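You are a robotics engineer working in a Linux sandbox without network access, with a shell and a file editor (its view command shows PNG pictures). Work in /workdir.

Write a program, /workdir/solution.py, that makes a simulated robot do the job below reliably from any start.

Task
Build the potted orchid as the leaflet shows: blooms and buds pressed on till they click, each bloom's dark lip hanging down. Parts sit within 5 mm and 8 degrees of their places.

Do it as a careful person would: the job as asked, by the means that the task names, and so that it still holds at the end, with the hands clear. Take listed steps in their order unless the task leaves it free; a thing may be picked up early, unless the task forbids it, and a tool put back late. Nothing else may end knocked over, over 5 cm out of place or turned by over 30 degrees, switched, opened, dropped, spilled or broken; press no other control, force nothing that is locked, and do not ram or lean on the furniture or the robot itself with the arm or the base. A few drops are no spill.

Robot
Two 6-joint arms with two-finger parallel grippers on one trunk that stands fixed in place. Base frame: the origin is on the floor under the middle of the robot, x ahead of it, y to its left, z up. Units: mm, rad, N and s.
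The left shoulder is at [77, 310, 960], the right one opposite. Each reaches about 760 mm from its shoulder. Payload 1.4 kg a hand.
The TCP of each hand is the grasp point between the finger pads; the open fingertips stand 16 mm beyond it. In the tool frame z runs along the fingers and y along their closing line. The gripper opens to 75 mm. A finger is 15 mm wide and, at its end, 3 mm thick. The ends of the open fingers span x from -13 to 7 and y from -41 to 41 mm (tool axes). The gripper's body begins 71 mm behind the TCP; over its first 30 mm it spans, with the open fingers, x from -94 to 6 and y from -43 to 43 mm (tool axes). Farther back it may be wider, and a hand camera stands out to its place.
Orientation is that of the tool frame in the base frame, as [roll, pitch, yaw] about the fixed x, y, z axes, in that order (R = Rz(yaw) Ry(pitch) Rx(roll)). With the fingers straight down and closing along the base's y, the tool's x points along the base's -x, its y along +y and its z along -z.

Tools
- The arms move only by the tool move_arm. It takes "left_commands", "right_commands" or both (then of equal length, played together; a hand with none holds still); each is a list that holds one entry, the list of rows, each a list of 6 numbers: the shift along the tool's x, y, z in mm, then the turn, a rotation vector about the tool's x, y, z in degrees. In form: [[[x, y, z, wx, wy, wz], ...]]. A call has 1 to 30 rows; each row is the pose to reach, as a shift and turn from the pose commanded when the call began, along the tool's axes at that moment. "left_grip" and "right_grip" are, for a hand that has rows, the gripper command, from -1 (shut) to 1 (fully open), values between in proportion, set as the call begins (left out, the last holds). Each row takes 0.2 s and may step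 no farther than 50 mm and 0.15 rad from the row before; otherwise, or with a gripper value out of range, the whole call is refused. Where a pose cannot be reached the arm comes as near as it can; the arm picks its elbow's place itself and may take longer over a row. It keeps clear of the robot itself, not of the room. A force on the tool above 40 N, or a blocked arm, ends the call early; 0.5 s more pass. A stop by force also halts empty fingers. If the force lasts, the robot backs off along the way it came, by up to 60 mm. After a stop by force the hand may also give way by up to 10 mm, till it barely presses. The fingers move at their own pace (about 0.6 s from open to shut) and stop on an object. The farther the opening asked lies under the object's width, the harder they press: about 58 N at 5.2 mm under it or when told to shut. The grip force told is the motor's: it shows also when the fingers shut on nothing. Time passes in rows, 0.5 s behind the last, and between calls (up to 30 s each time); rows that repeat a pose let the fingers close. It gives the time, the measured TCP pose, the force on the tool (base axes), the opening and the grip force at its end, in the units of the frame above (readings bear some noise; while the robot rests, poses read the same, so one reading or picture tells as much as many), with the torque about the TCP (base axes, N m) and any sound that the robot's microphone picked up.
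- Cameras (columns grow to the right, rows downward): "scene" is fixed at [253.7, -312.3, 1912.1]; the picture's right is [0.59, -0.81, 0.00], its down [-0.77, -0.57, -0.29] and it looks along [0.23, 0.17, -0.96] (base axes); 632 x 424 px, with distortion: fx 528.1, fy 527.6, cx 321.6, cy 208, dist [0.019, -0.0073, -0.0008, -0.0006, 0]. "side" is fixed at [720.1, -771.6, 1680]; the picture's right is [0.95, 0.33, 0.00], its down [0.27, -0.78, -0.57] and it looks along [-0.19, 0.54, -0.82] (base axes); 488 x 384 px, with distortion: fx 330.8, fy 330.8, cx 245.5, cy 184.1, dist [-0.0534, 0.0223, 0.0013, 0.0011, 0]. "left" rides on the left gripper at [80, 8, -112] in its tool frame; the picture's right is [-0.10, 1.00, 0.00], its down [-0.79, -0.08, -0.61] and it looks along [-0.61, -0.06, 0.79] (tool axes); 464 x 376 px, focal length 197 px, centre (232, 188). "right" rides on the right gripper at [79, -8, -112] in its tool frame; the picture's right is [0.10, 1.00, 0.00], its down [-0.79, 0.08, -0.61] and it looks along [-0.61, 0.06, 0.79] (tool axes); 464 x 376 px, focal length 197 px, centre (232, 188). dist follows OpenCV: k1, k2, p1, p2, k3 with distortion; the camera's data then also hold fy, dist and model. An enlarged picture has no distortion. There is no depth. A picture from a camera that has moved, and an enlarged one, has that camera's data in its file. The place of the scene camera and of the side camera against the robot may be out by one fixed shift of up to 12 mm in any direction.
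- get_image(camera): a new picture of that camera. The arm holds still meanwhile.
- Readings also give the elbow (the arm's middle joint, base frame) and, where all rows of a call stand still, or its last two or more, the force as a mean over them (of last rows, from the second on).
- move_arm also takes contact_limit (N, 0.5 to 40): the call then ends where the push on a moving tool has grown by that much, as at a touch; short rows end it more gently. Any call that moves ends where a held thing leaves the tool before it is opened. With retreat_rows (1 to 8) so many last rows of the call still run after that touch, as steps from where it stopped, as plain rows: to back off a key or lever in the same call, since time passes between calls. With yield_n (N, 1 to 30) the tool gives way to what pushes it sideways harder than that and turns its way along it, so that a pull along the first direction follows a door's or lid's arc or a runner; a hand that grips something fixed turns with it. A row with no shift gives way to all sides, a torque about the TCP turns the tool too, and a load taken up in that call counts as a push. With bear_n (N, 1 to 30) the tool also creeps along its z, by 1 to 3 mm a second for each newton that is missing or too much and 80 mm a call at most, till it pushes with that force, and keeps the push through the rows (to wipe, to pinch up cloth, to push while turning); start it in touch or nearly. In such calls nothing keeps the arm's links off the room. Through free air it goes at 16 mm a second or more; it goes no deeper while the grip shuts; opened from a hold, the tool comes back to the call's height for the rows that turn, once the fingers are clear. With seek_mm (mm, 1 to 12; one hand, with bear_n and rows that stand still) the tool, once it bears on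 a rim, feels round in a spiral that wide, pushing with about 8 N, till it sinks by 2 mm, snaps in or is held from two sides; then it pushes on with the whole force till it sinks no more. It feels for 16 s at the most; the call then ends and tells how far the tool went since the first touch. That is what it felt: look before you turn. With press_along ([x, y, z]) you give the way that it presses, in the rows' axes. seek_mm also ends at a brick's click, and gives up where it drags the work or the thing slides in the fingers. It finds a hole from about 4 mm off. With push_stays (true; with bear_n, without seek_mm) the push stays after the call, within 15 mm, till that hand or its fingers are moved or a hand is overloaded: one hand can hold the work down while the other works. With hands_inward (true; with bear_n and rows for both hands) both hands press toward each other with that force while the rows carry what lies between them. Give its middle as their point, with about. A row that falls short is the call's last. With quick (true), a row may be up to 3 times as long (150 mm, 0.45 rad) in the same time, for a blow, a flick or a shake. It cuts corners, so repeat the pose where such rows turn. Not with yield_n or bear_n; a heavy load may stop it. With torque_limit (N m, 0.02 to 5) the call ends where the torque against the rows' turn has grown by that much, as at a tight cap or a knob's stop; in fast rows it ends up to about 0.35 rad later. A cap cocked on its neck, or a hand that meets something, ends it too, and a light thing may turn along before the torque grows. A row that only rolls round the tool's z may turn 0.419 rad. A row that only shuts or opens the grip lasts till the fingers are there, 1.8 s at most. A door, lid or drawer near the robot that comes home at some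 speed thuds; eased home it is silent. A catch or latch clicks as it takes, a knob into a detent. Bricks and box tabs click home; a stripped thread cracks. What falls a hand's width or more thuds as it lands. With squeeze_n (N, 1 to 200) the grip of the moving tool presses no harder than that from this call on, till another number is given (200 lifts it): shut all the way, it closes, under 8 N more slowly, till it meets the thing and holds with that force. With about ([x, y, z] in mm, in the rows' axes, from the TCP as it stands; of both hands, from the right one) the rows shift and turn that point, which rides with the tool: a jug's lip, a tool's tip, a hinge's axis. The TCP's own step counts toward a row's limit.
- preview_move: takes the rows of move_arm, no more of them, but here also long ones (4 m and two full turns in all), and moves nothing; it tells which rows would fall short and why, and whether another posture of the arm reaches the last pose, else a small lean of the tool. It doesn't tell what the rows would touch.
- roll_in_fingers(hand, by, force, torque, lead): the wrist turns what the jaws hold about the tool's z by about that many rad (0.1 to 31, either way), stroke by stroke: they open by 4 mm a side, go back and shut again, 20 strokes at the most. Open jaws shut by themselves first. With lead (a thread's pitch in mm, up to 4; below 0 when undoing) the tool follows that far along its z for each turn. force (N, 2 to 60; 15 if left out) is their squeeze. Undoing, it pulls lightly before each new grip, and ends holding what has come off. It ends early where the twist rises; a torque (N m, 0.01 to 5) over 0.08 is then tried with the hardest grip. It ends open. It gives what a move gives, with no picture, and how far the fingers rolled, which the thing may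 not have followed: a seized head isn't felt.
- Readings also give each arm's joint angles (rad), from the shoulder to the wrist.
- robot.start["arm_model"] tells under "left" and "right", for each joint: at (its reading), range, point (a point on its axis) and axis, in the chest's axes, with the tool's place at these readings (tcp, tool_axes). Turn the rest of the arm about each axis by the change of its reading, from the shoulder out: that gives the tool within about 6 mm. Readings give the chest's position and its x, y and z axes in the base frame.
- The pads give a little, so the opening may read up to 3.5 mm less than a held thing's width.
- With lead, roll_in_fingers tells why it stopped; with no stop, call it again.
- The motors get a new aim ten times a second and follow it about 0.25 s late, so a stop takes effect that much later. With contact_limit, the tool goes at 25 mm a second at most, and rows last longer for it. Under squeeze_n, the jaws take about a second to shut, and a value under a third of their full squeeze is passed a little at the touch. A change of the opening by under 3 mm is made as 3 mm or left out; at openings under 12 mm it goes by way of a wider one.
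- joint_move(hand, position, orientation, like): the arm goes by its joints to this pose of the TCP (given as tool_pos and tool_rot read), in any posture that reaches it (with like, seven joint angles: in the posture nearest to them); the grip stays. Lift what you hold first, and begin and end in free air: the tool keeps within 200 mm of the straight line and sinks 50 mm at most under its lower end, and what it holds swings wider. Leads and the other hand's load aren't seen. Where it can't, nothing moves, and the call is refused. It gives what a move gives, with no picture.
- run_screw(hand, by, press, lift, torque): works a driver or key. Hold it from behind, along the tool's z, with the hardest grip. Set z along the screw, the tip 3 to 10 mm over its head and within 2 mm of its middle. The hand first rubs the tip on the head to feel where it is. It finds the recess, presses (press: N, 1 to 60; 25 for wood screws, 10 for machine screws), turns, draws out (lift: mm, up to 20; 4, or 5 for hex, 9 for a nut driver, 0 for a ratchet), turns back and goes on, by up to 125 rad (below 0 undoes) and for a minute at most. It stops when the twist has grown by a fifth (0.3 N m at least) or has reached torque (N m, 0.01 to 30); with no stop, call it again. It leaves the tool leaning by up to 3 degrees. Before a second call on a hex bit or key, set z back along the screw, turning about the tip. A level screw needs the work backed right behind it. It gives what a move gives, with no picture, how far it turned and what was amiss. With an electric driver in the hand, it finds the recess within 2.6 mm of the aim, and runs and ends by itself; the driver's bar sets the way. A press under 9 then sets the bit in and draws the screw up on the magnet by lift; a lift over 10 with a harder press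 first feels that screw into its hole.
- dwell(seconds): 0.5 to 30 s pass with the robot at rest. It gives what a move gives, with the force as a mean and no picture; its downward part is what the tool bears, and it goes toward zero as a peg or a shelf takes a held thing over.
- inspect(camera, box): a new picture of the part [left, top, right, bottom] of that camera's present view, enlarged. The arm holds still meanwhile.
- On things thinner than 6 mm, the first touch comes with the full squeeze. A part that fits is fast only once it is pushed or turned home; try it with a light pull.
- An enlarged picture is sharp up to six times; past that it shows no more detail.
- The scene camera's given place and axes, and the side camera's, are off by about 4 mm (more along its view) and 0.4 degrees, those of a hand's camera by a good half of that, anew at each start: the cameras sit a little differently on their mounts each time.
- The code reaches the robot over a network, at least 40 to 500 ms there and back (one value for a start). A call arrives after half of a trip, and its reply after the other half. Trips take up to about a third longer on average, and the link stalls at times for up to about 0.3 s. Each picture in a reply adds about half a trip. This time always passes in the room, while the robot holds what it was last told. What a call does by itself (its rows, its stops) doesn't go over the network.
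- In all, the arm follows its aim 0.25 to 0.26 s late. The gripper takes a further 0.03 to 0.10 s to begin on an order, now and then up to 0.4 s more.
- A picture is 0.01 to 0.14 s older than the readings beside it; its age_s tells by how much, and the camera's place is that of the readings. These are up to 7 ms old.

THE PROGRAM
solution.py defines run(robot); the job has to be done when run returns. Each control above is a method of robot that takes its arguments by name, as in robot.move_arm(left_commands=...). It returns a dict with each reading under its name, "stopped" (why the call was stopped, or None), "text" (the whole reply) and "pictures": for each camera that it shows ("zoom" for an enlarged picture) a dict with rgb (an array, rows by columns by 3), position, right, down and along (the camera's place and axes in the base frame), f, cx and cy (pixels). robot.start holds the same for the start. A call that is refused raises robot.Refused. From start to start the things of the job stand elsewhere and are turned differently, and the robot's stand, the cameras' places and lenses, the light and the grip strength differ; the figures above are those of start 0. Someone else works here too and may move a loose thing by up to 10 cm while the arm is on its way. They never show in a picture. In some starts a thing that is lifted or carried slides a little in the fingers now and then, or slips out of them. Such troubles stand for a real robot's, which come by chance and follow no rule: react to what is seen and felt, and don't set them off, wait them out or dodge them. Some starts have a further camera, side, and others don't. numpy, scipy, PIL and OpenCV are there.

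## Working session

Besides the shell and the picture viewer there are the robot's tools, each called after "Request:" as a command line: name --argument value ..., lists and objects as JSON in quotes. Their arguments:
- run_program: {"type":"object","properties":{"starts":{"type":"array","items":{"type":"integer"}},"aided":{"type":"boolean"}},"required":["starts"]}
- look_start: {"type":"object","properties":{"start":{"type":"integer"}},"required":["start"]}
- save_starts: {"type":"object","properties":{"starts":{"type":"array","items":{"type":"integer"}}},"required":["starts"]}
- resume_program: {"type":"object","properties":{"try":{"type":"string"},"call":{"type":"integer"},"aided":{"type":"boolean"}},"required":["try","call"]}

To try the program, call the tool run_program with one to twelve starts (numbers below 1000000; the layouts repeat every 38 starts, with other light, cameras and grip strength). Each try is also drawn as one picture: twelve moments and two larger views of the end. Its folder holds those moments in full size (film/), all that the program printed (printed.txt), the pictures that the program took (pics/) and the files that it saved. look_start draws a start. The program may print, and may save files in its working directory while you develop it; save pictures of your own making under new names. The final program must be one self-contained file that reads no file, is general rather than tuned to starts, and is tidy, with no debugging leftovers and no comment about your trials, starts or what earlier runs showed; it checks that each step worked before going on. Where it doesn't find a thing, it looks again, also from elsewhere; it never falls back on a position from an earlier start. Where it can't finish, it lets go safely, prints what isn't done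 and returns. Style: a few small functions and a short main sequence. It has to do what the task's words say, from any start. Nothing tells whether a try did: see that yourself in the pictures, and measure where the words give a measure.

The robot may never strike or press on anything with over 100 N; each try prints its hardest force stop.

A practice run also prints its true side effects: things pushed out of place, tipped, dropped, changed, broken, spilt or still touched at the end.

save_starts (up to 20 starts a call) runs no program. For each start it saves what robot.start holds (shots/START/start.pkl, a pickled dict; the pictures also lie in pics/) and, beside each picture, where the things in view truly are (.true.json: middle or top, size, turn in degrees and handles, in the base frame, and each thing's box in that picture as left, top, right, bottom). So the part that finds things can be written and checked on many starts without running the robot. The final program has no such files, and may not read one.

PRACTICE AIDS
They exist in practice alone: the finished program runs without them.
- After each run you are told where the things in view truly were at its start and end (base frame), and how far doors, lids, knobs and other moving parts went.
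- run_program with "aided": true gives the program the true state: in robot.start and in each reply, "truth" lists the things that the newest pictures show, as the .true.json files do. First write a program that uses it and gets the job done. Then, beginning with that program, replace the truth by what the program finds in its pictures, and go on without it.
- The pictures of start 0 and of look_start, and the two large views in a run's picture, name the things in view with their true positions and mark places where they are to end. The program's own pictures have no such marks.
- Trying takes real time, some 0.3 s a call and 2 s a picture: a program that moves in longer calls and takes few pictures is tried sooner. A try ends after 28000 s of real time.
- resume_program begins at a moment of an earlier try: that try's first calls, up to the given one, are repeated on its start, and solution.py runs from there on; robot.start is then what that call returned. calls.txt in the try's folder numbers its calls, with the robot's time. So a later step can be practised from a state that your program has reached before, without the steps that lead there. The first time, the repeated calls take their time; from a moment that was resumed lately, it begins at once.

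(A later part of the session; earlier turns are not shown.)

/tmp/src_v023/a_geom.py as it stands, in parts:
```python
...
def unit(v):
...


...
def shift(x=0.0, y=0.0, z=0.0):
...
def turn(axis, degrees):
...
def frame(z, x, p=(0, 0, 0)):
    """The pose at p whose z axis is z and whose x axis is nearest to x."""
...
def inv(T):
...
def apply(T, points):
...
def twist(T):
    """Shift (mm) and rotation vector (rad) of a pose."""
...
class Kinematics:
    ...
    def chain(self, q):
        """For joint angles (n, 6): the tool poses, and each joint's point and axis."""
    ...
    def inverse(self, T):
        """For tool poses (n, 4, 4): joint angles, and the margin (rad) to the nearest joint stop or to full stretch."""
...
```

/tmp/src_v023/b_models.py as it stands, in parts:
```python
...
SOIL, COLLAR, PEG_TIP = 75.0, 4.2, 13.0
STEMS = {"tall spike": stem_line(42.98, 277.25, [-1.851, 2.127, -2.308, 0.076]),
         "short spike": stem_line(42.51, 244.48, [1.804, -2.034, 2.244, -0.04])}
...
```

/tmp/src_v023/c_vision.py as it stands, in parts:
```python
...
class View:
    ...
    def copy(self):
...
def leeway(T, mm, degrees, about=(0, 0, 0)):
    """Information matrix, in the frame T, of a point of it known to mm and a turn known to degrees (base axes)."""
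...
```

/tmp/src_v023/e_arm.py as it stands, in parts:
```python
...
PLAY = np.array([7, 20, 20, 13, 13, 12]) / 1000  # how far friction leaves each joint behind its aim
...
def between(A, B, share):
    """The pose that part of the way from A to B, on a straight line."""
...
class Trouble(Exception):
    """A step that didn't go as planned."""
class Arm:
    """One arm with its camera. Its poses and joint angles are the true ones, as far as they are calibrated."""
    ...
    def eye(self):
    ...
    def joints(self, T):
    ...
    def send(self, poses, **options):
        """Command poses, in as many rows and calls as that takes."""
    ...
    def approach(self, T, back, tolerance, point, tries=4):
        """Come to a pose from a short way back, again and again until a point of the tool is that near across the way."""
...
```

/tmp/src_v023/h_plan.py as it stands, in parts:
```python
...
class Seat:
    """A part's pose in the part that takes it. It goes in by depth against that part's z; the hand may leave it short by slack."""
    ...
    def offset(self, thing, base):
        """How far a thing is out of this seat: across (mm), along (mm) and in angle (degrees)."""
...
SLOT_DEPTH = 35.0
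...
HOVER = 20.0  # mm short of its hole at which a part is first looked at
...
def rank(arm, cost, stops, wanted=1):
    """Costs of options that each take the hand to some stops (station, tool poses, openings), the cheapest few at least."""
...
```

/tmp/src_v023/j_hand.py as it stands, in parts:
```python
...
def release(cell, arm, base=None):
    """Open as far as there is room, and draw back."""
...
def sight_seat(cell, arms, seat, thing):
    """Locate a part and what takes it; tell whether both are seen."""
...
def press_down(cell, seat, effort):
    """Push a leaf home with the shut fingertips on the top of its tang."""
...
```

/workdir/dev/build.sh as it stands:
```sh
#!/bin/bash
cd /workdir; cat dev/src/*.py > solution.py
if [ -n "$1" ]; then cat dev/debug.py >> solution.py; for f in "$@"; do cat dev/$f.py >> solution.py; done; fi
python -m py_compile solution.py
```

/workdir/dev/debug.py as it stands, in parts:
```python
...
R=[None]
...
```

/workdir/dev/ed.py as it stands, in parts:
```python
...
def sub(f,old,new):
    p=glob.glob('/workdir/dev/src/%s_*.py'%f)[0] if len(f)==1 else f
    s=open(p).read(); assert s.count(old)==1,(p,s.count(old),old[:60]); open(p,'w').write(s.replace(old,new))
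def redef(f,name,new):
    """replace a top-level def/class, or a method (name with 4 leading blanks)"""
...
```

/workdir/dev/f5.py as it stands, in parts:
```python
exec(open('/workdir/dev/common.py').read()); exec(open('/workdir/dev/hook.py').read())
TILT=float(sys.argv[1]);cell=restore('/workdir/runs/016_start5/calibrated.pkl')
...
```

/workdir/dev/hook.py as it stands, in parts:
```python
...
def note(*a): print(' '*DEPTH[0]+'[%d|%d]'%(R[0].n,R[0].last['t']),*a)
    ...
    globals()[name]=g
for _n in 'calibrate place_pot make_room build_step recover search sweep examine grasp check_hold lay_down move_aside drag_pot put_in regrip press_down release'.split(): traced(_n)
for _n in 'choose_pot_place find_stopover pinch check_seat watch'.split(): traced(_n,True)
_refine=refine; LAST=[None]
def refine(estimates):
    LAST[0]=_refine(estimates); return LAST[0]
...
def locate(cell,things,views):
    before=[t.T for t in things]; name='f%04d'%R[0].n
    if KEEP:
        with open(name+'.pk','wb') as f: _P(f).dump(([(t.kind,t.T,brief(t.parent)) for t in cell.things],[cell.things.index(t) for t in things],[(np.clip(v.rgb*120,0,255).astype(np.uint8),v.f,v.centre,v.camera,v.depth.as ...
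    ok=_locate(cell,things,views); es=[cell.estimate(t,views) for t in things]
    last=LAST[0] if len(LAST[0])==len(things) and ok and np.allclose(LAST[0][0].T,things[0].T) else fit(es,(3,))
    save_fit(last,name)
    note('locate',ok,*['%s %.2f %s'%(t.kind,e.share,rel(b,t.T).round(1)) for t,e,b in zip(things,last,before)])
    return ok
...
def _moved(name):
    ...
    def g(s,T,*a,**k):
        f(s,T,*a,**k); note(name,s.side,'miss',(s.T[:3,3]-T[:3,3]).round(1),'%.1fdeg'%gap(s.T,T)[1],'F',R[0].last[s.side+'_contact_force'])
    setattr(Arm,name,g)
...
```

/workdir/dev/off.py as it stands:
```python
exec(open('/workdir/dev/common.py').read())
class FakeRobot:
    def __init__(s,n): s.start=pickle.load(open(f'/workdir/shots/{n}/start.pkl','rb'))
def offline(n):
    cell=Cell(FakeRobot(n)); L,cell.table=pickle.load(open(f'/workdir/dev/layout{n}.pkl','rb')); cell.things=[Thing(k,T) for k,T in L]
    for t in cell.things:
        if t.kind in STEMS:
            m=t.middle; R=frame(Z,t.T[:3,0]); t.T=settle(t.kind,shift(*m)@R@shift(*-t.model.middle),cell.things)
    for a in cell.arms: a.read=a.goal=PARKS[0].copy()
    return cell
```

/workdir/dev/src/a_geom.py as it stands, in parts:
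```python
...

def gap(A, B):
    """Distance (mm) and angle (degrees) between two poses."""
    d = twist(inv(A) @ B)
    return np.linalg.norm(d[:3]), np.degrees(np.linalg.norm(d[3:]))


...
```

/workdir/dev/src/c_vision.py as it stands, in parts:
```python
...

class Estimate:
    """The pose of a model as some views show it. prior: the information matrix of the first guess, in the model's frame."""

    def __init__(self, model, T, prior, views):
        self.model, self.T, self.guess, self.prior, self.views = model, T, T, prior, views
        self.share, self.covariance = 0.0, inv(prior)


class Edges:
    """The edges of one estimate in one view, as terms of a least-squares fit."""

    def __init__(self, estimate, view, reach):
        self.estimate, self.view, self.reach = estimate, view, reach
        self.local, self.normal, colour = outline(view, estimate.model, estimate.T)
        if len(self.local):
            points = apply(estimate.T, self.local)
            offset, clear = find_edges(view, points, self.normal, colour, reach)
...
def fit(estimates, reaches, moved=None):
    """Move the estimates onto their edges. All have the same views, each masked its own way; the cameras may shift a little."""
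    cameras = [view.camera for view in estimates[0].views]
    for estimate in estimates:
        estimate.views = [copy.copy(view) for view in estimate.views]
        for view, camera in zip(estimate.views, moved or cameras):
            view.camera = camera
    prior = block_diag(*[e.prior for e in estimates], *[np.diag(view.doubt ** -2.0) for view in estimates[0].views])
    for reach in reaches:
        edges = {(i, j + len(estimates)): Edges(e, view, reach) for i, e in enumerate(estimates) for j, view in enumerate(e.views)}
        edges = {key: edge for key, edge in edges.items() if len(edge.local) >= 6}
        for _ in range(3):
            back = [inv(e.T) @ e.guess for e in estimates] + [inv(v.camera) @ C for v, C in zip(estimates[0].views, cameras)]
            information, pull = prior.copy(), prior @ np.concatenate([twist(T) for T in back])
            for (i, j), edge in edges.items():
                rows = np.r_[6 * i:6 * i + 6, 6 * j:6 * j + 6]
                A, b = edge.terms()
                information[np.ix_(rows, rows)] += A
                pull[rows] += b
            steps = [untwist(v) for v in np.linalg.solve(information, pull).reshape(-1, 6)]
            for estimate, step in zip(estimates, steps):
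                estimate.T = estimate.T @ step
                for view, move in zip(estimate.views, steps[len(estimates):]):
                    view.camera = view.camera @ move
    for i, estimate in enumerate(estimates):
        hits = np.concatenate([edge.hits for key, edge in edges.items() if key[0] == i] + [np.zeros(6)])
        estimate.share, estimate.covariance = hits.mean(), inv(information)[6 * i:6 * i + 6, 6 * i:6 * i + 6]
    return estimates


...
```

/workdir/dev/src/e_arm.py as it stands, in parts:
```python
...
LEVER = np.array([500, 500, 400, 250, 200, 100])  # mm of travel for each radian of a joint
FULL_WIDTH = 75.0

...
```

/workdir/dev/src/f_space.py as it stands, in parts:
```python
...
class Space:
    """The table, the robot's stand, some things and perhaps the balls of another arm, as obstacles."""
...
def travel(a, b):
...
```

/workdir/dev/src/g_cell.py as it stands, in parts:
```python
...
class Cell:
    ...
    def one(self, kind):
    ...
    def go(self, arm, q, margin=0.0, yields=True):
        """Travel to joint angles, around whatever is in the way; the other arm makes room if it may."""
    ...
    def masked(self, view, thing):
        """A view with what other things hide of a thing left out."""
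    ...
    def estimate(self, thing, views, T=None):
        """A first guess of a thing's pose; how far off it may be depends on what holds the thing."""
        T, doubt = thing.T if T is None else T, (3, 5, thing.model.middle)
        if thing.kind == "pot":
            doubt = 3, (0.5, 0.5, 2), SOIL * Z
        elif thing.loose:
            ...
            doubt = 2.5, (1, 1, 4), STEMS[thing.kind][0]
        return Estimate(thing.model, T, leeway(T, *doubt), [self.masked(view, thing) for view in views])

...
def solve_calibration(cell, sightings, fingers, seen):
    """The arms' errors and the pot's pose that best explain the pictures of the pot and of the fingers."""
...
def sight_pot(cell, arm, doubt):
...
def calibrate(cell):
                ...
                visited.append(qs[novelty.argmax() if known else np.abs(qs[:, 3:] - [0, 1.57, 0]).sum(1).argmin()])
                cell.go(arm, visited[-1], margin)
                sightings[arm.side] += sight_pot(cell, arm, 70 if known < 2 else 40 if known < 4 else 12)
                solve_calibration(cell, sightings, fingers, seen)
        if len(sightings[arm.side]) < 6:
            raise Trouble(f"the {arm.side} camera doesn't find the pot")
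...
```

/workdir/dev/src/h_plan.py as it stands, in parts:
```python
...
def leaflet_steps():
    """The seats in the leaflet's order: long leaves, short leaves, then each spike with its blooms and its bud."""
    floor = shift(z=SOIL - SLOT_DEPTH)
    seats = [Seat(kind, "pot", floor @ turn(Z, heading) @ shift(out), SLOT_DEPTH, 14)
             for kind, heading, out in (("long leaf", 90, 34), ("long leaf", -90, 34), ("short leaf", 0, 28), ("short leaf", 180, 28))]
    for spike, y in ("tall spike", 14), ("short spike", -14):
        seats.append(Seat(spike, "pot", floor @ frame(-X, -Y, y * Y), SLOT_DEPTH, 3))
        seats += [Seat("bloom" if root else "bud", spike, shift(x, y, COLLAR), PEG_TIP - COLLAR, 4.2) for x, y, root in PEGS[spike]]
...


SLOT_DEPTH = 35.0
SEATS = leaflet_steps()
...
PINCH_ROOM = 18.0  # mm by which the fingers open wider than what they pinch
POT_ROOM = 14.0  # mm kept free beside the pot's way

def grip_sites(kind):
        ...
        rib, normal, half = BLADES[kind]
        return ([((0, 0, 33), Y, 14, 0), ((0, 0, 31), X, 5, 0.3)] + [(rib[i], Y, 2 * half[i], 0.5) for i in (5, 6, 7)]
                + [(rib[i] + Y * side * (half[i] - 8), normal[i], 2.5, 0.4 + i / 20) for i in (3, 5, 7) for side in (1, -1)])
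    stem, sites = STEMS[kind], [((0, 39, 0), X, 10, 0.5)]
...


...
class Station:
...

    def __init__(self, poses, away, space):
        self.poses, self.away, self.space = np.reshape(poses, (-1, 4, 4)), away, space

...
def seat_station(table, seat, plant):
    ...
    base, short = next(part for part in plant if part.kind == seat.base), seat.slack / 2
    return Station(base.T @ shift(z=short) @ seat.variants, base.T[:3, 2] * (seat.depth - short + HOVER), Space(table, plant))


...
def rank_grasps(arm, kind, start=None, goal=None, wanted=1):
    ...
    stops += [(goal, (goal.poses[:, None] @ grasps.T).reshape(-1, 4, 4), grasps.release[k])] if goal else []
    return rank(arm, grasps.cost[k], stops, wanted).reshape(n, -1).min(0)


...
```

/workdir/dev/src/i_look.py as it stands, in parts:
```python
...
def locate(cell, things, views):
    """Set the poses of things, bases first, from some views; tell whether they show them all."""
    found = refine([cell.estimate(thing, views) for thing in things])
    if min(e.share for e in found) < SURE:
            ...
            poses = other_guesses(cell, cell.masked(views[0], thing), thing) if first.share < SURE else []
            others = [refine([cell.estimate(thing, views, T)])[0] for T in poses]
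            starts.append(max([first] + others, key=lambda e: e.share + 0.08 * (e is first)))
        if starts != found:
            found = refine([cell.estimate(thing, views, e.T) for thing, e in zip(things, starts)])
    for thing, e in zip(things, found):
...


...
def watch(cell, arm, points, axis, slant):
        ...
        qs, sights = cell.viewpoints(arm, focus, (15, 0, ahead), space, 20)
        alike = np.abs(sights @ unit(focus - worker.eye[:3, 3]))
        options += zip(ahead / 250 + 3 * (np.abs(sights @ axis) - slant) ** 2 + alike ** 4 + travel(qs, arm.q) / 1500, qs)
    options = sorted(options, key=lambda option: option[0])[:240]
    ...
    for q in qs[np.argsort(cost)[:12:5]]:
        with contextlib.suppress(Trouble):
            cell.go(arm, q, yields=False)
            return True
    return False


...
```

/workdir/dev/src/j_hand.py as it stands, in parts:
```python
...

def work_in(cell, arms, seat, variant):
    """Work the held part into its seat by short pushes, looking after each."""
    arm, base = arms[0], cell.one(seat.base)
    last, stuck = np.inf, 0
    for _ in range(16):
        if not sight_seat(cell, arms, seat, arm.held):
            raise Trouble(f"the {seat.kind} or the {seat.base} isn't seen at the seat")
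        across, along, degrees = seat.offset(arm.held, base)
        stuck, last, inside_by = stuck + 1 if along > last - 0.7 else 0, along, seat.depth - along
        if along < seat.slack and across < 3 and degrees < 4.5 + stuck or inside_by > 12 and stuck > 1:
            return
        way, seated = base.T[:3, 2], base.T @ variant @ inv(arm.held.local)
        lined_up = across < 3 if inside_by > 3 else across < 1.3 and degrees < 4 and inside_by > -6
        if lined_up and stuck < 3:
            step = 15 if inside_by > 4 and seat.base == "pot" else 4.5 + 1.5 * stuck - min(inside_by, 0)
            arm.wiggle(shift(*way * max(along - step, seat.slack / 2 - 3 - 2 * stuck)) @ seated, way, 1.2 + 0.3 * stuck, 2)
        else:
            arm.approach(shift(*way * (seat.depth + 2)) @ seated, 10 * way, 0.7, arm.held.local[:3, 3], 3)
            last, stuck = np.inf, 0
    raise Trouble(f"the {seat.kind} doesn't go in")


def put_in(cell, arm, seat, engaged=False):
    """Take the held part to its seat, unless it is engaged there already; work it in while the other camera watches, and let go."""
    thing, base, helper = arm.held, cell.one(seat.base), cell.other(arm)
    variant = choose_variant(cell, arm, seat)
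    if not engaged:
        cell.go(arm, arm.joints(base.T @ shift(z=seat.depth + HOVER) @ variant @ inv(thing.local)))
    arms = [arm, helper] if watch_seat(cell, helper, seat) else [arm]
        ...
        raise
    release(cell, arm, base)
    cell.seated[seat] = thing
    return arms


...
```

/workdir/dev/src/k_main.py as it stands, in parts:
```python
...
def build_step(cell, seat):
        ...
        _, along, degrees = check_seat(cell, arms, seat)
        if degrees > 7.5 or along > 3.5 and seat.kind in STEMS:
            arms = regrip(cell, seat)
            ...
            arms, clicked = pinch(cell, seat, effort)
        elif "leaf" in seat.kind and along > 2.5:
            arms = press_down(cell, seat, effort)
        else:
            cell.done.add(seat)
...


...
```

```bash
cd /workdir && cat > /tmp/e.py <<'EOF'
import sys; sys.path.insert(0,'/workdir/dev')
from ed import *
# ---- pushes
sub('e','FULL_WIDTH = 75.0','STIFFNESS = np.array([80, 80, 80, 10, 10, 10]) * 1000.0  # N mm for each radian that a joint is held off its aim\nFULL_WIDTH = 75.0')
redef('e','    follow','''
    def follow(self, path, learn=0.0, ahead=0.0):
        """Drive through joint angles, aiming past each by what friction holds back and by ahead; learn from where the arm ends."""
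        aims = []
        for q, more in zip(path - self.offsets, np.broadcast_to(ahead, path.shape)):
            way = np.where(np.abs(q - self.goal) > 2e-4, np.sign(q - self.goal), self.way)
            if not aims and (way != self.way).any():
                aims.append(self.goal + self.sag + self.play * way)
            self.way, self.goal = way, q
            aims.append(q + more + self.sag + self.play * way - self.backlash * way * np.eye(6)[0])
        self.send(self.nominal.chain(aims + aims[-1:])[0])
        miss = np.clip(path[-1] - self.q, -0.02, 0.02)
        self.sag = np.clip(self.sag + learn * miss, -0.04, 0.04)
        self.play = np.clip(self.play + min(learn, 0.15) * miss * self.way, 0.3 * PLAY, 2 * PLAY)
''')
redef('e','    wiggle','''
    def relax(self):
        """Stop pressing, and stay where the tool is."""
        self.goal, self.way = self.read, np.zeros(6)
        self.follow(self.q[None])

    def wiggle(self, T, way, radius, force=0.0):
        """Go to a pose in small circles round the way there, which frees a held part that catches on the edge of its hole.

        A force is built up meanwhile, with which the part's origin presses on along that way.
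        """
        i, start, across = np.arange(1, 19), self.aim, frame(way, np.array([0.31, 0.57, 0.76]))
        circle = np.minimum(radius, 0.5 * np.minimum(i, i[-1] - i)) * np.exp(2j * np.pi * i / 9)
        sideways = apply(across, np.c_[circle.real, circle.imag, 0 * i])
        _, points, axes = self.kin.chain(self.q)
        ahead = np.cross(axes[0], self.held.T[:3, 3] - points[0]) @ way * force / STIFFNESS
        path = self.joints(np.array([shift(*v) @ between(start, T, k / i[-1]) for v, k in zip(sideways, i)]))
        self.follow(path, ahead=np.outer(np.minimum(i / 12, 1), ahead))
        if force:
            self.relax()
''')
# ---- tied priors
sub('a','def gap(A, B):','''def adjoint(T):
    """The matrix that turns a small twist in the frame T into the same motion in the frame that T is given in."""
    A = np.kron(np.eye(2), T[:3, :3])
    A[:3, 3:] = np.cross(np.eye(3), T[:3, 3]) @ T[:3, :3]
    return A


def gap(A, B):''')
redef('c','Estimate','''
class Estimate:
    """The pose of a model as some views show it.

    prior is the information matrix of the first guess, in the model's frame. The guess moves along with the estimate base, if any.
    """

    def __init__(self, model, T, prior, views, base=None):
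        self.model, self.T, self.prior, self.views, self.base = model, T, prior, views, base
        self.first = inv(base.T) @ T if base else T
        self.share, self.covariance = 0.0, inv(prior)

    @property
    def guess(self):
        return self.base.T @ self.first if self.base else self.first
''')
sub('c','''    for reach in reaches:
        edges = {(i''','''    links = np.eye(len(prior))
    for i, estimate in enumerate(estimates):
        if estimate.base:
            links[6 * i:6 * i + 6, :6] = -adjoint(inv(estimate.first))
    for reach in reaches:
        edges = {(i''')
sub('c','information, pull = prior.copy(), prior @ np.concatenate([twist(T) for T in back])','information, pull = links.T @ prior @ links, links.T @ prior @ np.concatenate([twist(T) for T in back])')
sub('c','All have the same views, each masked its own way; the cameras may shift a little."""','All have the same views, each masked its own way; a base comes first. The cameras may shift a little."""')
redef('g','    estimate','''
    def estimates(self, things, views, poses=None):
        """First guesses of the poses of things; how far off each may be depends on what holds it."""
        found = []
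        for thing, T in zip(things, poses or [thing.T for thing in things]):
            base, middle = found[0] if found and thing.parent is things[0] else None, thing.model.middle
            if base:
                prior = leeway(thing.local, (0.8, 0.8, 3), (3, 3, 6))
            elif thing.kind == "pot":
                prior = leeway(T, 3, (0.5, 0.5, 2), SOIL * Z)
            elif isinstance(thing.parent, Arm):
                prior = leeway(thing.local, (3, 2, 3), (3, 6, 3), apply(inv(thing.local), 9 * Z))
            elif thing.kind in STEMS and thing.parent:
                prior = leeway(T, 2.5, (1, 1, 4), STEMS[thing.kind][0])
            else:
                prior = leeway(T, 6, 7, middle)
            found.append(Estimate(thing.model, T, prior, [self.masked(view, thing) for view in views], base))
        return found
''')
sub('i','found = refine([cell.estimate(thing, views) for thing in things])','found = refine(cell.estimates(things, views))')
sub('i','refine([cell.estimate(thing, views, T)])[0]','refine(cell.estimates([thing], views, [T]))[0]')
sub('i','found = refine([cell.estimate(thing, views, e.T) for thing, e in zip(things, starts)])','found = refine(cell.estimates(things, views, [e.T for e in starts]))')
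sub('/workdir/dev/hook.py','es=[cell.estimate(t,views) for t in things]','es=cell.estimates(things,views)')
sub('i','''        alike = np.abs(sights @ unit(focus - worker.eye[:3, 3]))
        options += zip(ahead / 250 + 3 * (np.abs(sights @ axis) - slant) ** 2 + alike ** 4 + travel(qs, arm.q) / 1500, qs)''','''        steep, alike = np.abs(sights @ axis), np.abs(sights @ unit(focus - worker.eye[:3, 3]))
        askew = 1 - (unit(sights - np.outer(sights @ axis, axis)) @ worker.T[:3, 1]) ** 2
        options += zip(ahead / 250 + 3 * (steep - slant) ** 2 + alike ** 4 + askew ** 2 * bool(worker.held) + travel(qs, arm.q) / 1500, qs)''')
# ---- calibration
sub('g','''                cell.go(arm, visited[-1], margin)
                sightings[arm.side] += sight_pot(cell, arm, 70 if known < 2 else 40 if known < 4 else 12)
                solve_calibration(cell, sightings, fingers, seen)
''','''                with contextlib.suppress(Trouble):
                    cell.go(arm, visited[-1], margin)
                    sightings[arm.side] += sight_pot(cell, arm, 70 if known < 2 else 40 if known < 4 else 12)
                    solve_calibration(cell, sightings, fingers, seen)
''')
# ---- leaves
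sub('h','''    floor = shift(z=SOIL - SLOT_DEPTH)
    seats = [Seat(kind, "pot", floor @ turn(Z, heading) @ shift(out), SLOT_DEPTH, 14)''','''    seats = [Seat(kind, "pot", turn(Z, heading) @ shift(out, 0, SOIL - LEAF_DEPTH), LEAF_DEPTH, 2)''')
sub('h','Seat(spike, "pot", floor @ frame(-X, -Y, y * Y), SLOT_DEPTH, 3)','Seat(spike, "pot", frame(-X, -Y, (0, y, SOIL - SPIKE_DEPTH)), SPIKE_DEPTH, 2)')
sub('h','SLOT_DEPTH = 35.0','LEAF_DEPTH, SPIKE_DEPTH = 22.0, 35.0')
sub('h','''        return ([((0, 0, 33), Y, 14, 0), ((0, 0, 31), X, 5, 0.3)] + [(rib[i], Y, 2 * half[i], 0.5) for i in (5, 6, 7)]
                + [(rib[i] + Y * side * (half[i] - 8), normal[i], 2.5, 0.4 + i / 20) for i in (3, 5, 7) for side in (1, -1)])''','''        return ([((0, 0, 33), Y, 14, 0), ((0, 0, 30), Y, 14, 0), ((0, 0, 31), X, 5, 0.3)] + [(rib[i], Y, 2 * half[i], WEAK) for i in (5, 6, 7)]
                + [(rib[i] + Y * side * (half[i] - 8), normal[i], 2.5, WEAK + i / 20) for i in (3, 5, 7) for side in (1, -1)])''')
sub('h','POT_ROOM = 14.0','WEAK = 2.6  # the cost from which a grasp will do for carrying, but not for pushing a part home\nPOT_ROOM = 14.0')
sub('h','''    def __init__(self, poses, away, space):
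        self.poses, self.away, self.space = np.reshape(poses, (-1, 4, 4)), away, space''','''    def __init__(self, poses, away, space, firm=False):
        self.poses, self.away, self.space, self.firm = np.reshape(poses, (-1, 4, 4)), away, space, firm''')
sub('h','(seat.depth - short + HOVER), Space(table, plant))','(seat.depth - short + HOVER), Space(table, plant), True)')
sub('h','''    return rank(arm, grasps.cost[k], stops, wanted).reshape(n, -1).min(0)''','''    cost = np.where((grasps.cost >= WEAK) & bool(goal and goal.firm), np.inf, grasps.cost)
    return rank(arm, cost[k], stops, wanted).reshape(n, -1).min(0)''')
redef('j','press_down','')
redef('j','work_in','''
def work_in(cell, arms, seat, variant):
    """Work the held part into its seat by short pushes, looking after each. Where it catches, try again a little aside."""
    arm, base, firm = arms[0], cell.one(seat.base), seat.base == "pot"
    last, stuck, pushes, misses = np.inf, 0, 0, 0
    for _ in range(30):
        if not sight_seat(cell, arms, seat, arm.held):
            raise Trouble(f"the {seat.kind} or the {seat.base} isn't seen at the seat")
        across, along, degrees = seat.offset(arm.held, base)
        stuck, last, inside_by = stuck + 1 if along > last - 0.7 else 0, along, seat.depth - along
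        way, aside = base.T[:3, 2], turn(Z, 137 * misses)[:3, 0] * min(0.4 * misses, 1.6)
        goal, to_tool = base.T @ shift(*aside) @ variant, inv(arm.held.local)
        if along < seat.slack and across < (5 if firm else 3) and degrees < 4.5 + stuck or inside_by > 15 and stuck > 2:
            return
        if firm and inside_by > 5.5 and across < 5:
            entry = apply(arm.held.T @ inv(variant) @ shift(*variant[:3, 3]), inside_by / 2 * Z)
            goal = shift(*entry - apply(base.T, variant[:3, 3] + inside_by / 2 * Z) - way * min(along + 3, 14)) @ base.T @ variant
            arm.wiggle(goal @ to_tool, -way, 1.2, 3.0 * stuck + 2 * (along < 8))
        elif pushes < 3 and inside_by > -6 and across < (3 if pushes else 1.4) + np.linalg.norm(aside) and degrees < 4 + pushes:
            step = 4.5 + (0 if firm else 1.5 * pushes) - min(inside_by, 0)
            arm.wiggle(shift(*way * max(along - step, -1 - 2 * stuck)) @ goal @ to_tool, -way, 1.2 + 0.3 * pushes, 4.0 * pushes * firm)
            pushes += 1
        else:
            misses, pushes, last = misses + (pushes > 0), 0, np.inf
            goal = base.T @ shift(*turn(Z, 137 * misses)[:3, 0] * min(0.4 * misses, 1.6)) @ variant
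            arm.approach(shift(*way * (seat.depth + 2)) @ goal @ to_tool, 10 * way, 0.7, arm.held.local[:3, 3], 3)
    raise Trouble(f"the {seat.kind} doesn't go in")
''')
sub('j','''    release(cell, arm, base)
    cell.seated[seat] = thing
''','''    arm.relax()
    release(cell, arm, base)
    thing.local[:2, 3] = seat.T[:2, 3]
    cell.seated[seat] = thing
''')
sub('k','''        if degrees > 7.5 or along > 3.5 and seat.kind in STEMS:''','''        if degrees > 7.5 or along > 3.5 and seat.base == "pot":''')
sub('k','''        elif "leaf" in seat.kind and along > 2.5:
            arms = press_down(cell, seat, effort)
''','')
sub('/workdir/dev/hook.py','regrip press_down release','regrip release')
sub('/workdir/dev/hook.py',"note(name,s.side,'miss'","note(name,s.side,a[2:3] if name=='wiggle' else '','miss'")
EOF
python /tmp/e.py && cat >> dev/hook.py <<'EOF'
TRACE=[]
_send=Arm.send
def _s(s,poses,**k):
    try: _send(s,poses,**k)
    finally: TRACE.append((R[0].n,s.side,s.nominal.inverse(np.array(poses))[0].astype(np.float32),s.read,s.width,R[0].last[s.side+'_contact_force']))
Arm.send=_s
_guarded=guarded
def guarded(f,*a):
    _guarded(f,*a); pickle.dump(TRACE,open('trace.pkl','wb'))
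EOF
dev/build.sh hook && cat dev/f11.py && cat dev/common.py | head -12
```

```text
"""Planner dry run: python dev/f11.py starts"""
exec(open('/workdir/dev/off.py').read())
def mv(cell,thing,goal,*a):
    t=time.time(); st=find_stopover(cell,thing,goal,*a); c,arm,k=best_grasp(cell,thing,st); g=grasps_of(thing.kind)
    print('    stopover',thing.kind,thing.middle,'up',thing.T[2,:3],arm.side,'cost %.1f w %.0f'%(c,g.width[k]),'->',apply(st.poses[0],thing.model.middle),'%.0fs'%(time.time()-t),flush=True); thing.T=st.poses[0]
for n in map(int,sys.argv[1:]):
    cell=offline(n); t0=time.time()
    if cell.pot.T[0,0]<0: cell.pot.T=cell.pot.T@turn(Z,180)
    place=choose_pot_place(cell); plant=finished_plant(place); track=pot_track(cell.pot.T,place); print('START',n,place[:2,3])
    for thing in [t for t in cell.things if t.loose]:
        last=max(i for i,s in enumerate(SEATS) if s.kind==thing.kind); future=plant[:last+1]
        later=Station(thing.T,LIFT,cell.space(without=[thing,cell.pot],more=future))
        if in_track(thing,track) or np.isinf(cheapest(cell.arms,lambda arm:rank_grasps(arm,thing.kind,later))[0]):
            print('   clear',in_track(thing,track))
            try: mv(cell,thing,seat_station(cell.table,SEATS[last],future),track,future)
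            except Trouble as e: print('   TROUBLE',e,thing.kind,thing.middle)
    cell.pot.T=place
    for seat in SEATS:
        t=time.time(); goal=seat_station(cell.table,seat,[x for x in cell.things if x.parent or x.kind=='pot'])
        try:
          for _ in range(4):
            opts=[(*best_grasp(cell,x,goal),x) for x in cell.all(seat.kind) if x.loose]
            c,arm,k,thing=min(opts,key=lambda o:o[0])
            if c<np.inf: break
            mv(cell,thing,goal)
        except Trouble as e: print('   TROUBLE',e)
        g=grasps_of(seat.kind); print('  ',seat.kind,thing.middle,'up',thing.T[2,:3],arm.side,'cost %.1f w %.0f'%(c,g.width[k]),'z',g.T[k][:3,2],'%.0fs'%(time.time()-t),sum(o[0]<np.inf for o in opts),len(opts),flush=True)
        thing.parent=cell.all(seat.base)[0]; thing.local=seat.T
    print('time',time.time()-t0)
import glob,pickle,json,sys,time
for f in sorted(glob.glob('/workdir/dev/src/*.py')): exec(compile(open(f).read(),f,'exec'))
exec(open('/workdir/dev/debug.py').read()); print=say
from PIL import Image
np.set_printoptions(precision=2,suppress=True,linewidth=200)
def loadpic(path):
    p=json.load(open(path[:-4]+'.json')); p['rgb']=np.array(Image.open(path).convert('RGB')); return p
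def draw(view,model,T,img=None,col=(255,255,0),up=1):
    if img is None: img=np.clip(view.rgb*170,0,255).astype(np.uint8).copy(); img=cv2.resize(img,None,fx=up,fy=up,interpolation=cv2.INTER_CUBIC)
    a,n,c=outline(view,model,T,3)
    if len(a):
      for p in view.project(apply(T,a)):
```

```bash
cd /workdir && cat > /tmp/e.py <<'EOF'
import sys; sys.path.insert(0,'/workdir/dev')
from ed import *
redef('j','work_in','''
def trial_pose(base, variant, misses):
    """A part's seated pose; after misses, one that is a little aside, each time another way."""
    return base.T @ shift(*turn(Z, 137 * misses)[:3, 0] * min(0.4 * misses, 1.6)) @ variant


def work_in(cell, arms, seat, variant):
    """Work the held part into its seat by short pushes, looking after each. Where it catches, try again a little aside."""
    arm, thing, base, firm = arms[0], arms[0].held, cell.one(seat.base), seat.base == "pot"
    last, stuck, pushes, misses = np.inf, 0, 0, 0
    for _ in range(30):
        if not sight_seat(cell, arms, seat, thing):
            raise Trouble(f"the {seat.kind} or the {seat.base} isn't seen at the seat")
        across, along, degrees = seat.offset(thing, base)
        stuck, last, inside_by = stuck + 1 if along > last - 0.7 else 0, along, seat.depth - along
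        way, goal, to_tool = base.T[:3, 2], trial_pose(base, variant, misses), inv(thing.local)
        astray = np.linalg.norm(np.cross(goal[:3, 3] - thing.T[:3, 3], way))
        if along < seat.slack and across < (5 if firm else 3) and degrees < 4.5 + stuck or inside_by > 15 and stuck > 2:
            return
        if firm and inside_by > 5.5 and across < 5:
            goal[:3, 3] = apply(thing.T, variant[2, :3] * inside_by / 2) - way * (inside_by / 2 + min(along + 3, 14))
            arm.wiggle(goal @ to_tool, -way, 1.2, 3.0 * stuck + 2 * (along < 8))
        elif pushes < 3 and inside_by > -6 and astray < (3 if pushes else 1.5) and degrees < 4 + pushes:
            step = 4.5 + (0 if firm else 1.5 * pushes) - min(inside_by, 0)
            arm.wiggle(shift(*way * max(along - step, -1 - 2 * stuck)) @ goal @ to_tool, -way, 1.2 + 0.3 * pushes, 4.0 * pushes * firm)
            pushes += 1
        else:
            misses, pushes, last = misses + (pushes > 0), 0, np.inf
            arm.approach(shift(*way * (seat.depth + 2)) @ trial_pose(base, variant, misses) @ to_tool, 10 * way, 0.7, thing.local[:3, 3], 3)
    raise Trouble(f"the {seat.kind} doesn't go in")
''')
EOF
python /tmp/e.py && dev/build.sh hook && (python dev/f11.py 0 1 2 > /tmp/a.txt 2>&1 & python dev/f11.py 3 4 6 > /tmp/b.txt 2>&1; wait; cat /tmp/a.txt /tmp/b.txt | grep -v "^   bloom\|^   bud" | cut -c1-150)
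```

```text
START 0 [524.42 -75.  ]
   clear False
    stopover bloom [ 658.6  -160.35  749.85] up [ 0.   -0.01  1.  ] right cost 1.2 w 44 -> [ 415.12 -509.56  749.91] 8s
   clear True
    stopover long leaf [471.56 -90.07 767.59] up [-0.07 -0.01  1.  ] right cost 3.1 w 40 -> [ 570.54 -295.45  749.39] 3s
   clear True
    stopover short leaf [487.17 -24.81 759.02] up [-0.17  0.    0.99] right cost 0.1 w 14 -> [ 572.85 -482.27  749.2 ] 2s
   long leaf [471.78  44.39 767.56] up [-0.08 -0.01  1.  ] right cost 0.0 w 14 z [ 0.95  0.   -0.31] 0s 1 2
   long leaf [ 570.54 -295.45  749.39] up [-0.31  0.    0.95] right cost 0.7 w 14 z [-0.41  0.   -0.91] 0s 1 1
   short leaf [ 451.9  -157.19  768.02] up [-0.07 -0.01  1.  ] left cost 0.0 w 14 z [ 0.98  0.   -0.21] 0s 1 2
   short leaf [ 572.85 -482.27  749.2 ] up [-0.45  0.    0.89] right cost 0.1 w 14 z [-0.31  0.   -0.95] 0s 1 1
   tall spike [619.28 238.57 759.02] up [0. 0. 1.] left cost 2.1 w 10 z [ 0.72 -0.19 -0.67] 0s 1 1
   TROUBLE no hand gets hold of a short spike
   short spike [ 748.5  -424.61  759.02] up [-0.  0.  1.] left cost inf w 10 z [0.   0.87 0.5 ] 4s 0 1
    stopover bloom [ 519.25 -245.32  749.86] up [-0.01 -0.01  1.  ] right cost 1.1 w 44 -> [ 397.93 -511.55  749.91] 9s
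time 88.66191840171814
START 1 [522.79 -75.  ]
   clear False
   TROUBLE no hand gets hold of a bloom bloom [693.06 -38.69 749.94]
   clear True
    stopover long leaf [471.67 -32.21 767.6 ] up [-0.05 -0.01  1.  ] right cost 3.0 w 39 -> [ 420.21 -522.02  749.39] 1s
   clear True
    stopover short leaf [ 539.41 -103.01  749.23] up [-0.46  0.01  0.89] right cost 1.0 w 14 -> [ 545.08 -387.72  749.2 ] 1s
   clear True
    stopover short leaf [511.23  25.49 749.2 ] up [-0.46  0.01  0.89] right cost 0.5 w 14 -> [ 558.53 -291.37  749.2 ] 1s
   long leaf [372.07 -36.31 749.42] up [-0.31 -0.    0.95] right cost 0.0 w 14 z [ 0.95  0.   -0.31] 0s 2 2
   long leaf [ 420.21 -522.02  749.39] up [-0.31  0.    0.95] right cost 0.3 w 14 z [-0.41  0.   -0.91] 0s 1 1
   short leaf [ 558.53 -291.37  749.2 ] up [-0.45  0.    0.89] right cost 0.7 w 14 z [ 0.67  0.   -0.74] 0s 2 2
   short leaf [ 545.08 -387.72  749.2 ] up [-0.45  0.    0.89] right cost 0.5 w 14 z [-0.21  0.   -0.98] 0s 1 1
   TROUBLE no hand gets hold of a tall spike
   tall spike [711.05 308.14 759.02] up [-0.  0.  1.] left cost inf w 10 z [0.   0.87 0.5 ] 2s 0 1
   short spike [ 625.48 -284.79  759.02] up [0. 0. 1.] right cost 2.9 w 10 z [-0.72 -0.19 -0.67] 0s 1 1
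   TROUBLE no hand gets hold of a bloom
time 67.68681716918945
START 2 [509.88 -30.  ]
   clear False
    stopover bloom [ 529.62 -115.68  749.91] up [0. 0. 1.] right cost 0.3 w 44 -> [ 319.18 -537.04  749.91] 8s
   long leaf [385.05  87.9  767.64] up [-0.06  0.01  1.  ] right cost 0.9 w 14 z [ 0.5   0.   -0.87] 0s 1 2
   TROUBLE no hand gets hold of a long leaf
   long leaf [387.44 -64.9  754.97] up [-0.01 -0.97  0.23] left cost inf w 14 z [0. 0. 1.] 2s 0 1
    stopover short leaf [364.44  20.7  768.07] up [-0.05  0.01  1.  ] right cost 4.0 w 33 -> [434.27  93.55 749.2 ] 2s
   short leaf [434.27  93.55 749.2 ] up [-0.45  0.    0.89] left cost 0.0 w 14 z [ 0.98  0.   -0.21] 2s 1 2
    stopover short leaf [ 297.79 -118.26  765.25] up [-0.16  0.01  0.99] right cost 2.6 w 33 -> [ 414.13 -468.85  749.2 ] 2s
   short leaf [ 414.13 -468.85  749.2 ] up [-0.45  0.    0.89] right cost 0.2 w 14 z [-0.31  0.   -0.95] 2s 1 1
   tall spike [628.57 333.71 759.02] up [0. 0. 1.] left cost 2.2 w 10 z [ 0.72 -0.19 -0.67] 0s 1 1
   short spike [ 513.4  -343.7   759.02] up [0. 0. 1.] right cost 2.0 w 6 z [-0.04 -0.1  -0.99] 0s 1 1
    stopover bloom [556.08 116.3  749.93] up [-0.01 -0.01  1.  ] left cost 1.4 w 44 -> [423.68  83.83 749.91] 8s
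Traceback (most recent call last):
  File "/workdir/dev/f11.py", line 23, in <module>
    c,arm,k,thing=min(opts,key=lambda o:o[0])
                  ~~~^^^^^^^^^^^^^^^^^^^^^^^^
ValueError: min() iterable argument is empty
START 3 [507.5 -90. ]
   clear True
    stopover long leaf [425.17 -88.1  749.62] up [-0.18 -0.01  0.98] right cost 0.3 w 14 -> [ 376.78 -541.12  749.39] 3s
   clear False
    stopover short leaf [496.21  30.92 749.1 ] up [-0.46 -0.01  0.89] left cost 0.0 w 14 -> [422.75 120.38 749.2 ] 1s
   long leaf [316.92 -99.15 749.41] up [-0.3  -0.01  0.95] right cost 0.0 w 14 z [ 0.95  0.   -0.31] 0s 2 2
   long leaf [ 376.78 -541.12  749.39] up [-0.31  0.    0.95] right cost 0.1 w 14 z [-0.41  0.   -0.91] 0s 1 1
   short leaf [ 404.73 -150.04  768.01] up [-0.03  0.01  1.  ] right cost 0.3 w 14 z [ 0.59  0.   -0.81] 0s 1 2
   short leaf [422.75 120.38 749.2 ] up [-0.45  0.    0.89] right cost 0.0 w 14 z [-0.31  0.   -0.95] 0s 1 1
   tall spike [567.48 250.18 759.02] up [0. 0. 1.] left cost 1.6 w 10 z [ 0.65 -0.17 -0.74] 0s 1 1
   short spike [ 565.46 -327.19  759.02] up [0. 0. 1.] right cost 2.1 w 10 z [-0.72 -0.19 -0.67] 0s 1 1
    stopover bloom [672.74  43.38 749.93] up [-0.   -0.01  1.  ] left cost 2.2 w 44 -> [384.7  118.78 749.91] 10s
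time 73.60618209838867
START 4 [470.   0.]
   clear True
    stopover bloom [519.18 -26.57 749.91] up [ 0.   -0.01  1.  ] left cost 0.6 w 44 -> [354.21 517.48 749.91] 10s
   clear True
    stopover long leaf [637.12 -43.94 757.8 ] up [-0.28  0.03  0.96] right cost 0.1 w 14 -> [ 524.42 -336.75  749.39] 1s
   long leaf [ 524.42 -336.75  749.39] up [-0.31  0.    0.95] right cost 0.0 w 14 z [ 0.67  0.   -0.74] 0s 2 2
   long leaf [419.11 153.37 767.58] up [-0.01 -0.    1.  ] left cost 0.4 w 14 z [ 0.59  0.   -0.81] 0s 1 1
   short leaf [317.63  31.98 749.23] up [-0.46  0.    0.89] left cost 0.0 w 14 z [ 0.98  0.   -0.21] 0s 2 2
    stopover short leaf [399.54  85.75 768.04] up [-0.01 -0.    1.  ] left cost 1.1 w 14 -> [441.71 570.16 749.2 ] 2s
   short leaf [441.71 570.16 749.2 ] up [-0.45  0.    0.89] left cost 0.1 w 14 z [-0.31  0.   -0.95] 2s 1 1
   TROUBLE no hand gets hold of a tall spike
   tall spike [729.99 416.93 759.02] up [-0.  0.  1.] left cost inf w 10 z [0.   0.87 0.5 ] 2s 0 1
   short spike [ 563.39 -217.91  759.02] up [0. 0. 1.] right cost 2.3 w 10 z [-0.72 -0.19 -0.67] 0s 1 1
    stopover bloom [ 455.59 -169.52  758.  ] up [ 0.   -0.02  1.  ] right cost 1.3 w 44 -> [411.85 263.81 749.91] 8s
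time 78.21008467674255
START 6 [500. -45.]
   clear False
    stopover bloom [529.89  49.63 749.93] up [ 0. -0.  1.] left cost 0.7 w 44 -> [387.76 422.61 749.91] 9s
   clear False
    stopover bloom [ 521.39 -175.33  749.94] up [-0.   -0.01  1.  ] right cost 0.3 w 44 -> [ 354.44 -548.3   749.91] 9s
   clear True
    stopover short leaf [480.25 -23.48 749.16] up [-0.46  0.01  0.89] right cost 1.1 w 14 -> [ 538.95 -490.89  749.2 ] 2s
   long leaf [416.94  60.26 767.72] up [-0.03 -0.    1.  ] right cost 0.5 w 14 z [ 0.59  0.   -0.81] 0s 2 2
   long leaf [367.79 -90.13 749.29] up [-0.31 -0.04  0.95] right cost 0.2 w 14 z [-0.41  0.   -0.91] 0s 1 1
   short leaf [ 614.93 -153.48  749.23] up [-0.46  0.02  0.89] right cost 0.5 w 14 z [ 0.81  0.   -0.59] 0s 1 2
   short leaf [ 538.95 -490.89  749.2 ] up [-0.45  0.    0.89] right cost 0.1 w 14 z [-0.31  0.   -0.95] 0s 1 1
   tall spike [578.11 251.95 759.02] up [-0.  0.  1.] left cost 1.7 w 10 z [ 0.72 -0.19 -0.67] 0s 1 1
   short spike [ 570.17 -373.55  759.02] up [-0.  0.  1.] right cost 1.4 w 6 z [ 0.09 -0.34 -0.94] 0s 1 1
time 67.97566175460815
```

```bash
cd /workdir && dev/build.sh hook && cat > dev/lg.sh <<'EOF'
#!/bin/bash
# compact log: dev/lg.sh RUN_DIR [from-regex]
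awk -v pat="${2:-.}" '$0~pat{f=1} f' /workdir/runs/$1/log.txt | sed 's/^ *//' | awk '
/offset/{printf "(%s %s %s) ", $3,$4,$5; next}
/approach/{printf "A "; next}
/wiggle/{f=$4; gsub(/[(),]|np.float64/,"",f); printf "W%s ", (f+0>0?f+0:""); next}
/ enter /{printf "E "; next}
/locate True/{next}
/check_hold|release|watch|-> True|-> T\[|-> S\[|choose_pot|find_stop| grasp |check_seat|-> \[[0-9-]/{next}
/ shut /{printf "shut%s=%s ",$4,$7; next}
/ take /{sub(/tcp in thing/,""); printf "%s ",$0; next}
/CHECKPOINT/{printf "\n# %s call %s t %s real %s", $2,$4,$6,$12; next}
/build_step #|Traceback|  File|^File|\^\^|~~/{next}
/TXT/{printf "<%s %s %s %s> ",$3,$4,$5,$6; next}
/examine|put_in/{printf "%s %s %s ",$1,$2,$3; next}
{printf "\n%s ", substr($0,1,140)}'; echo
EOF
chmod +x dev/lg.sh
```

```text
(no output)
```

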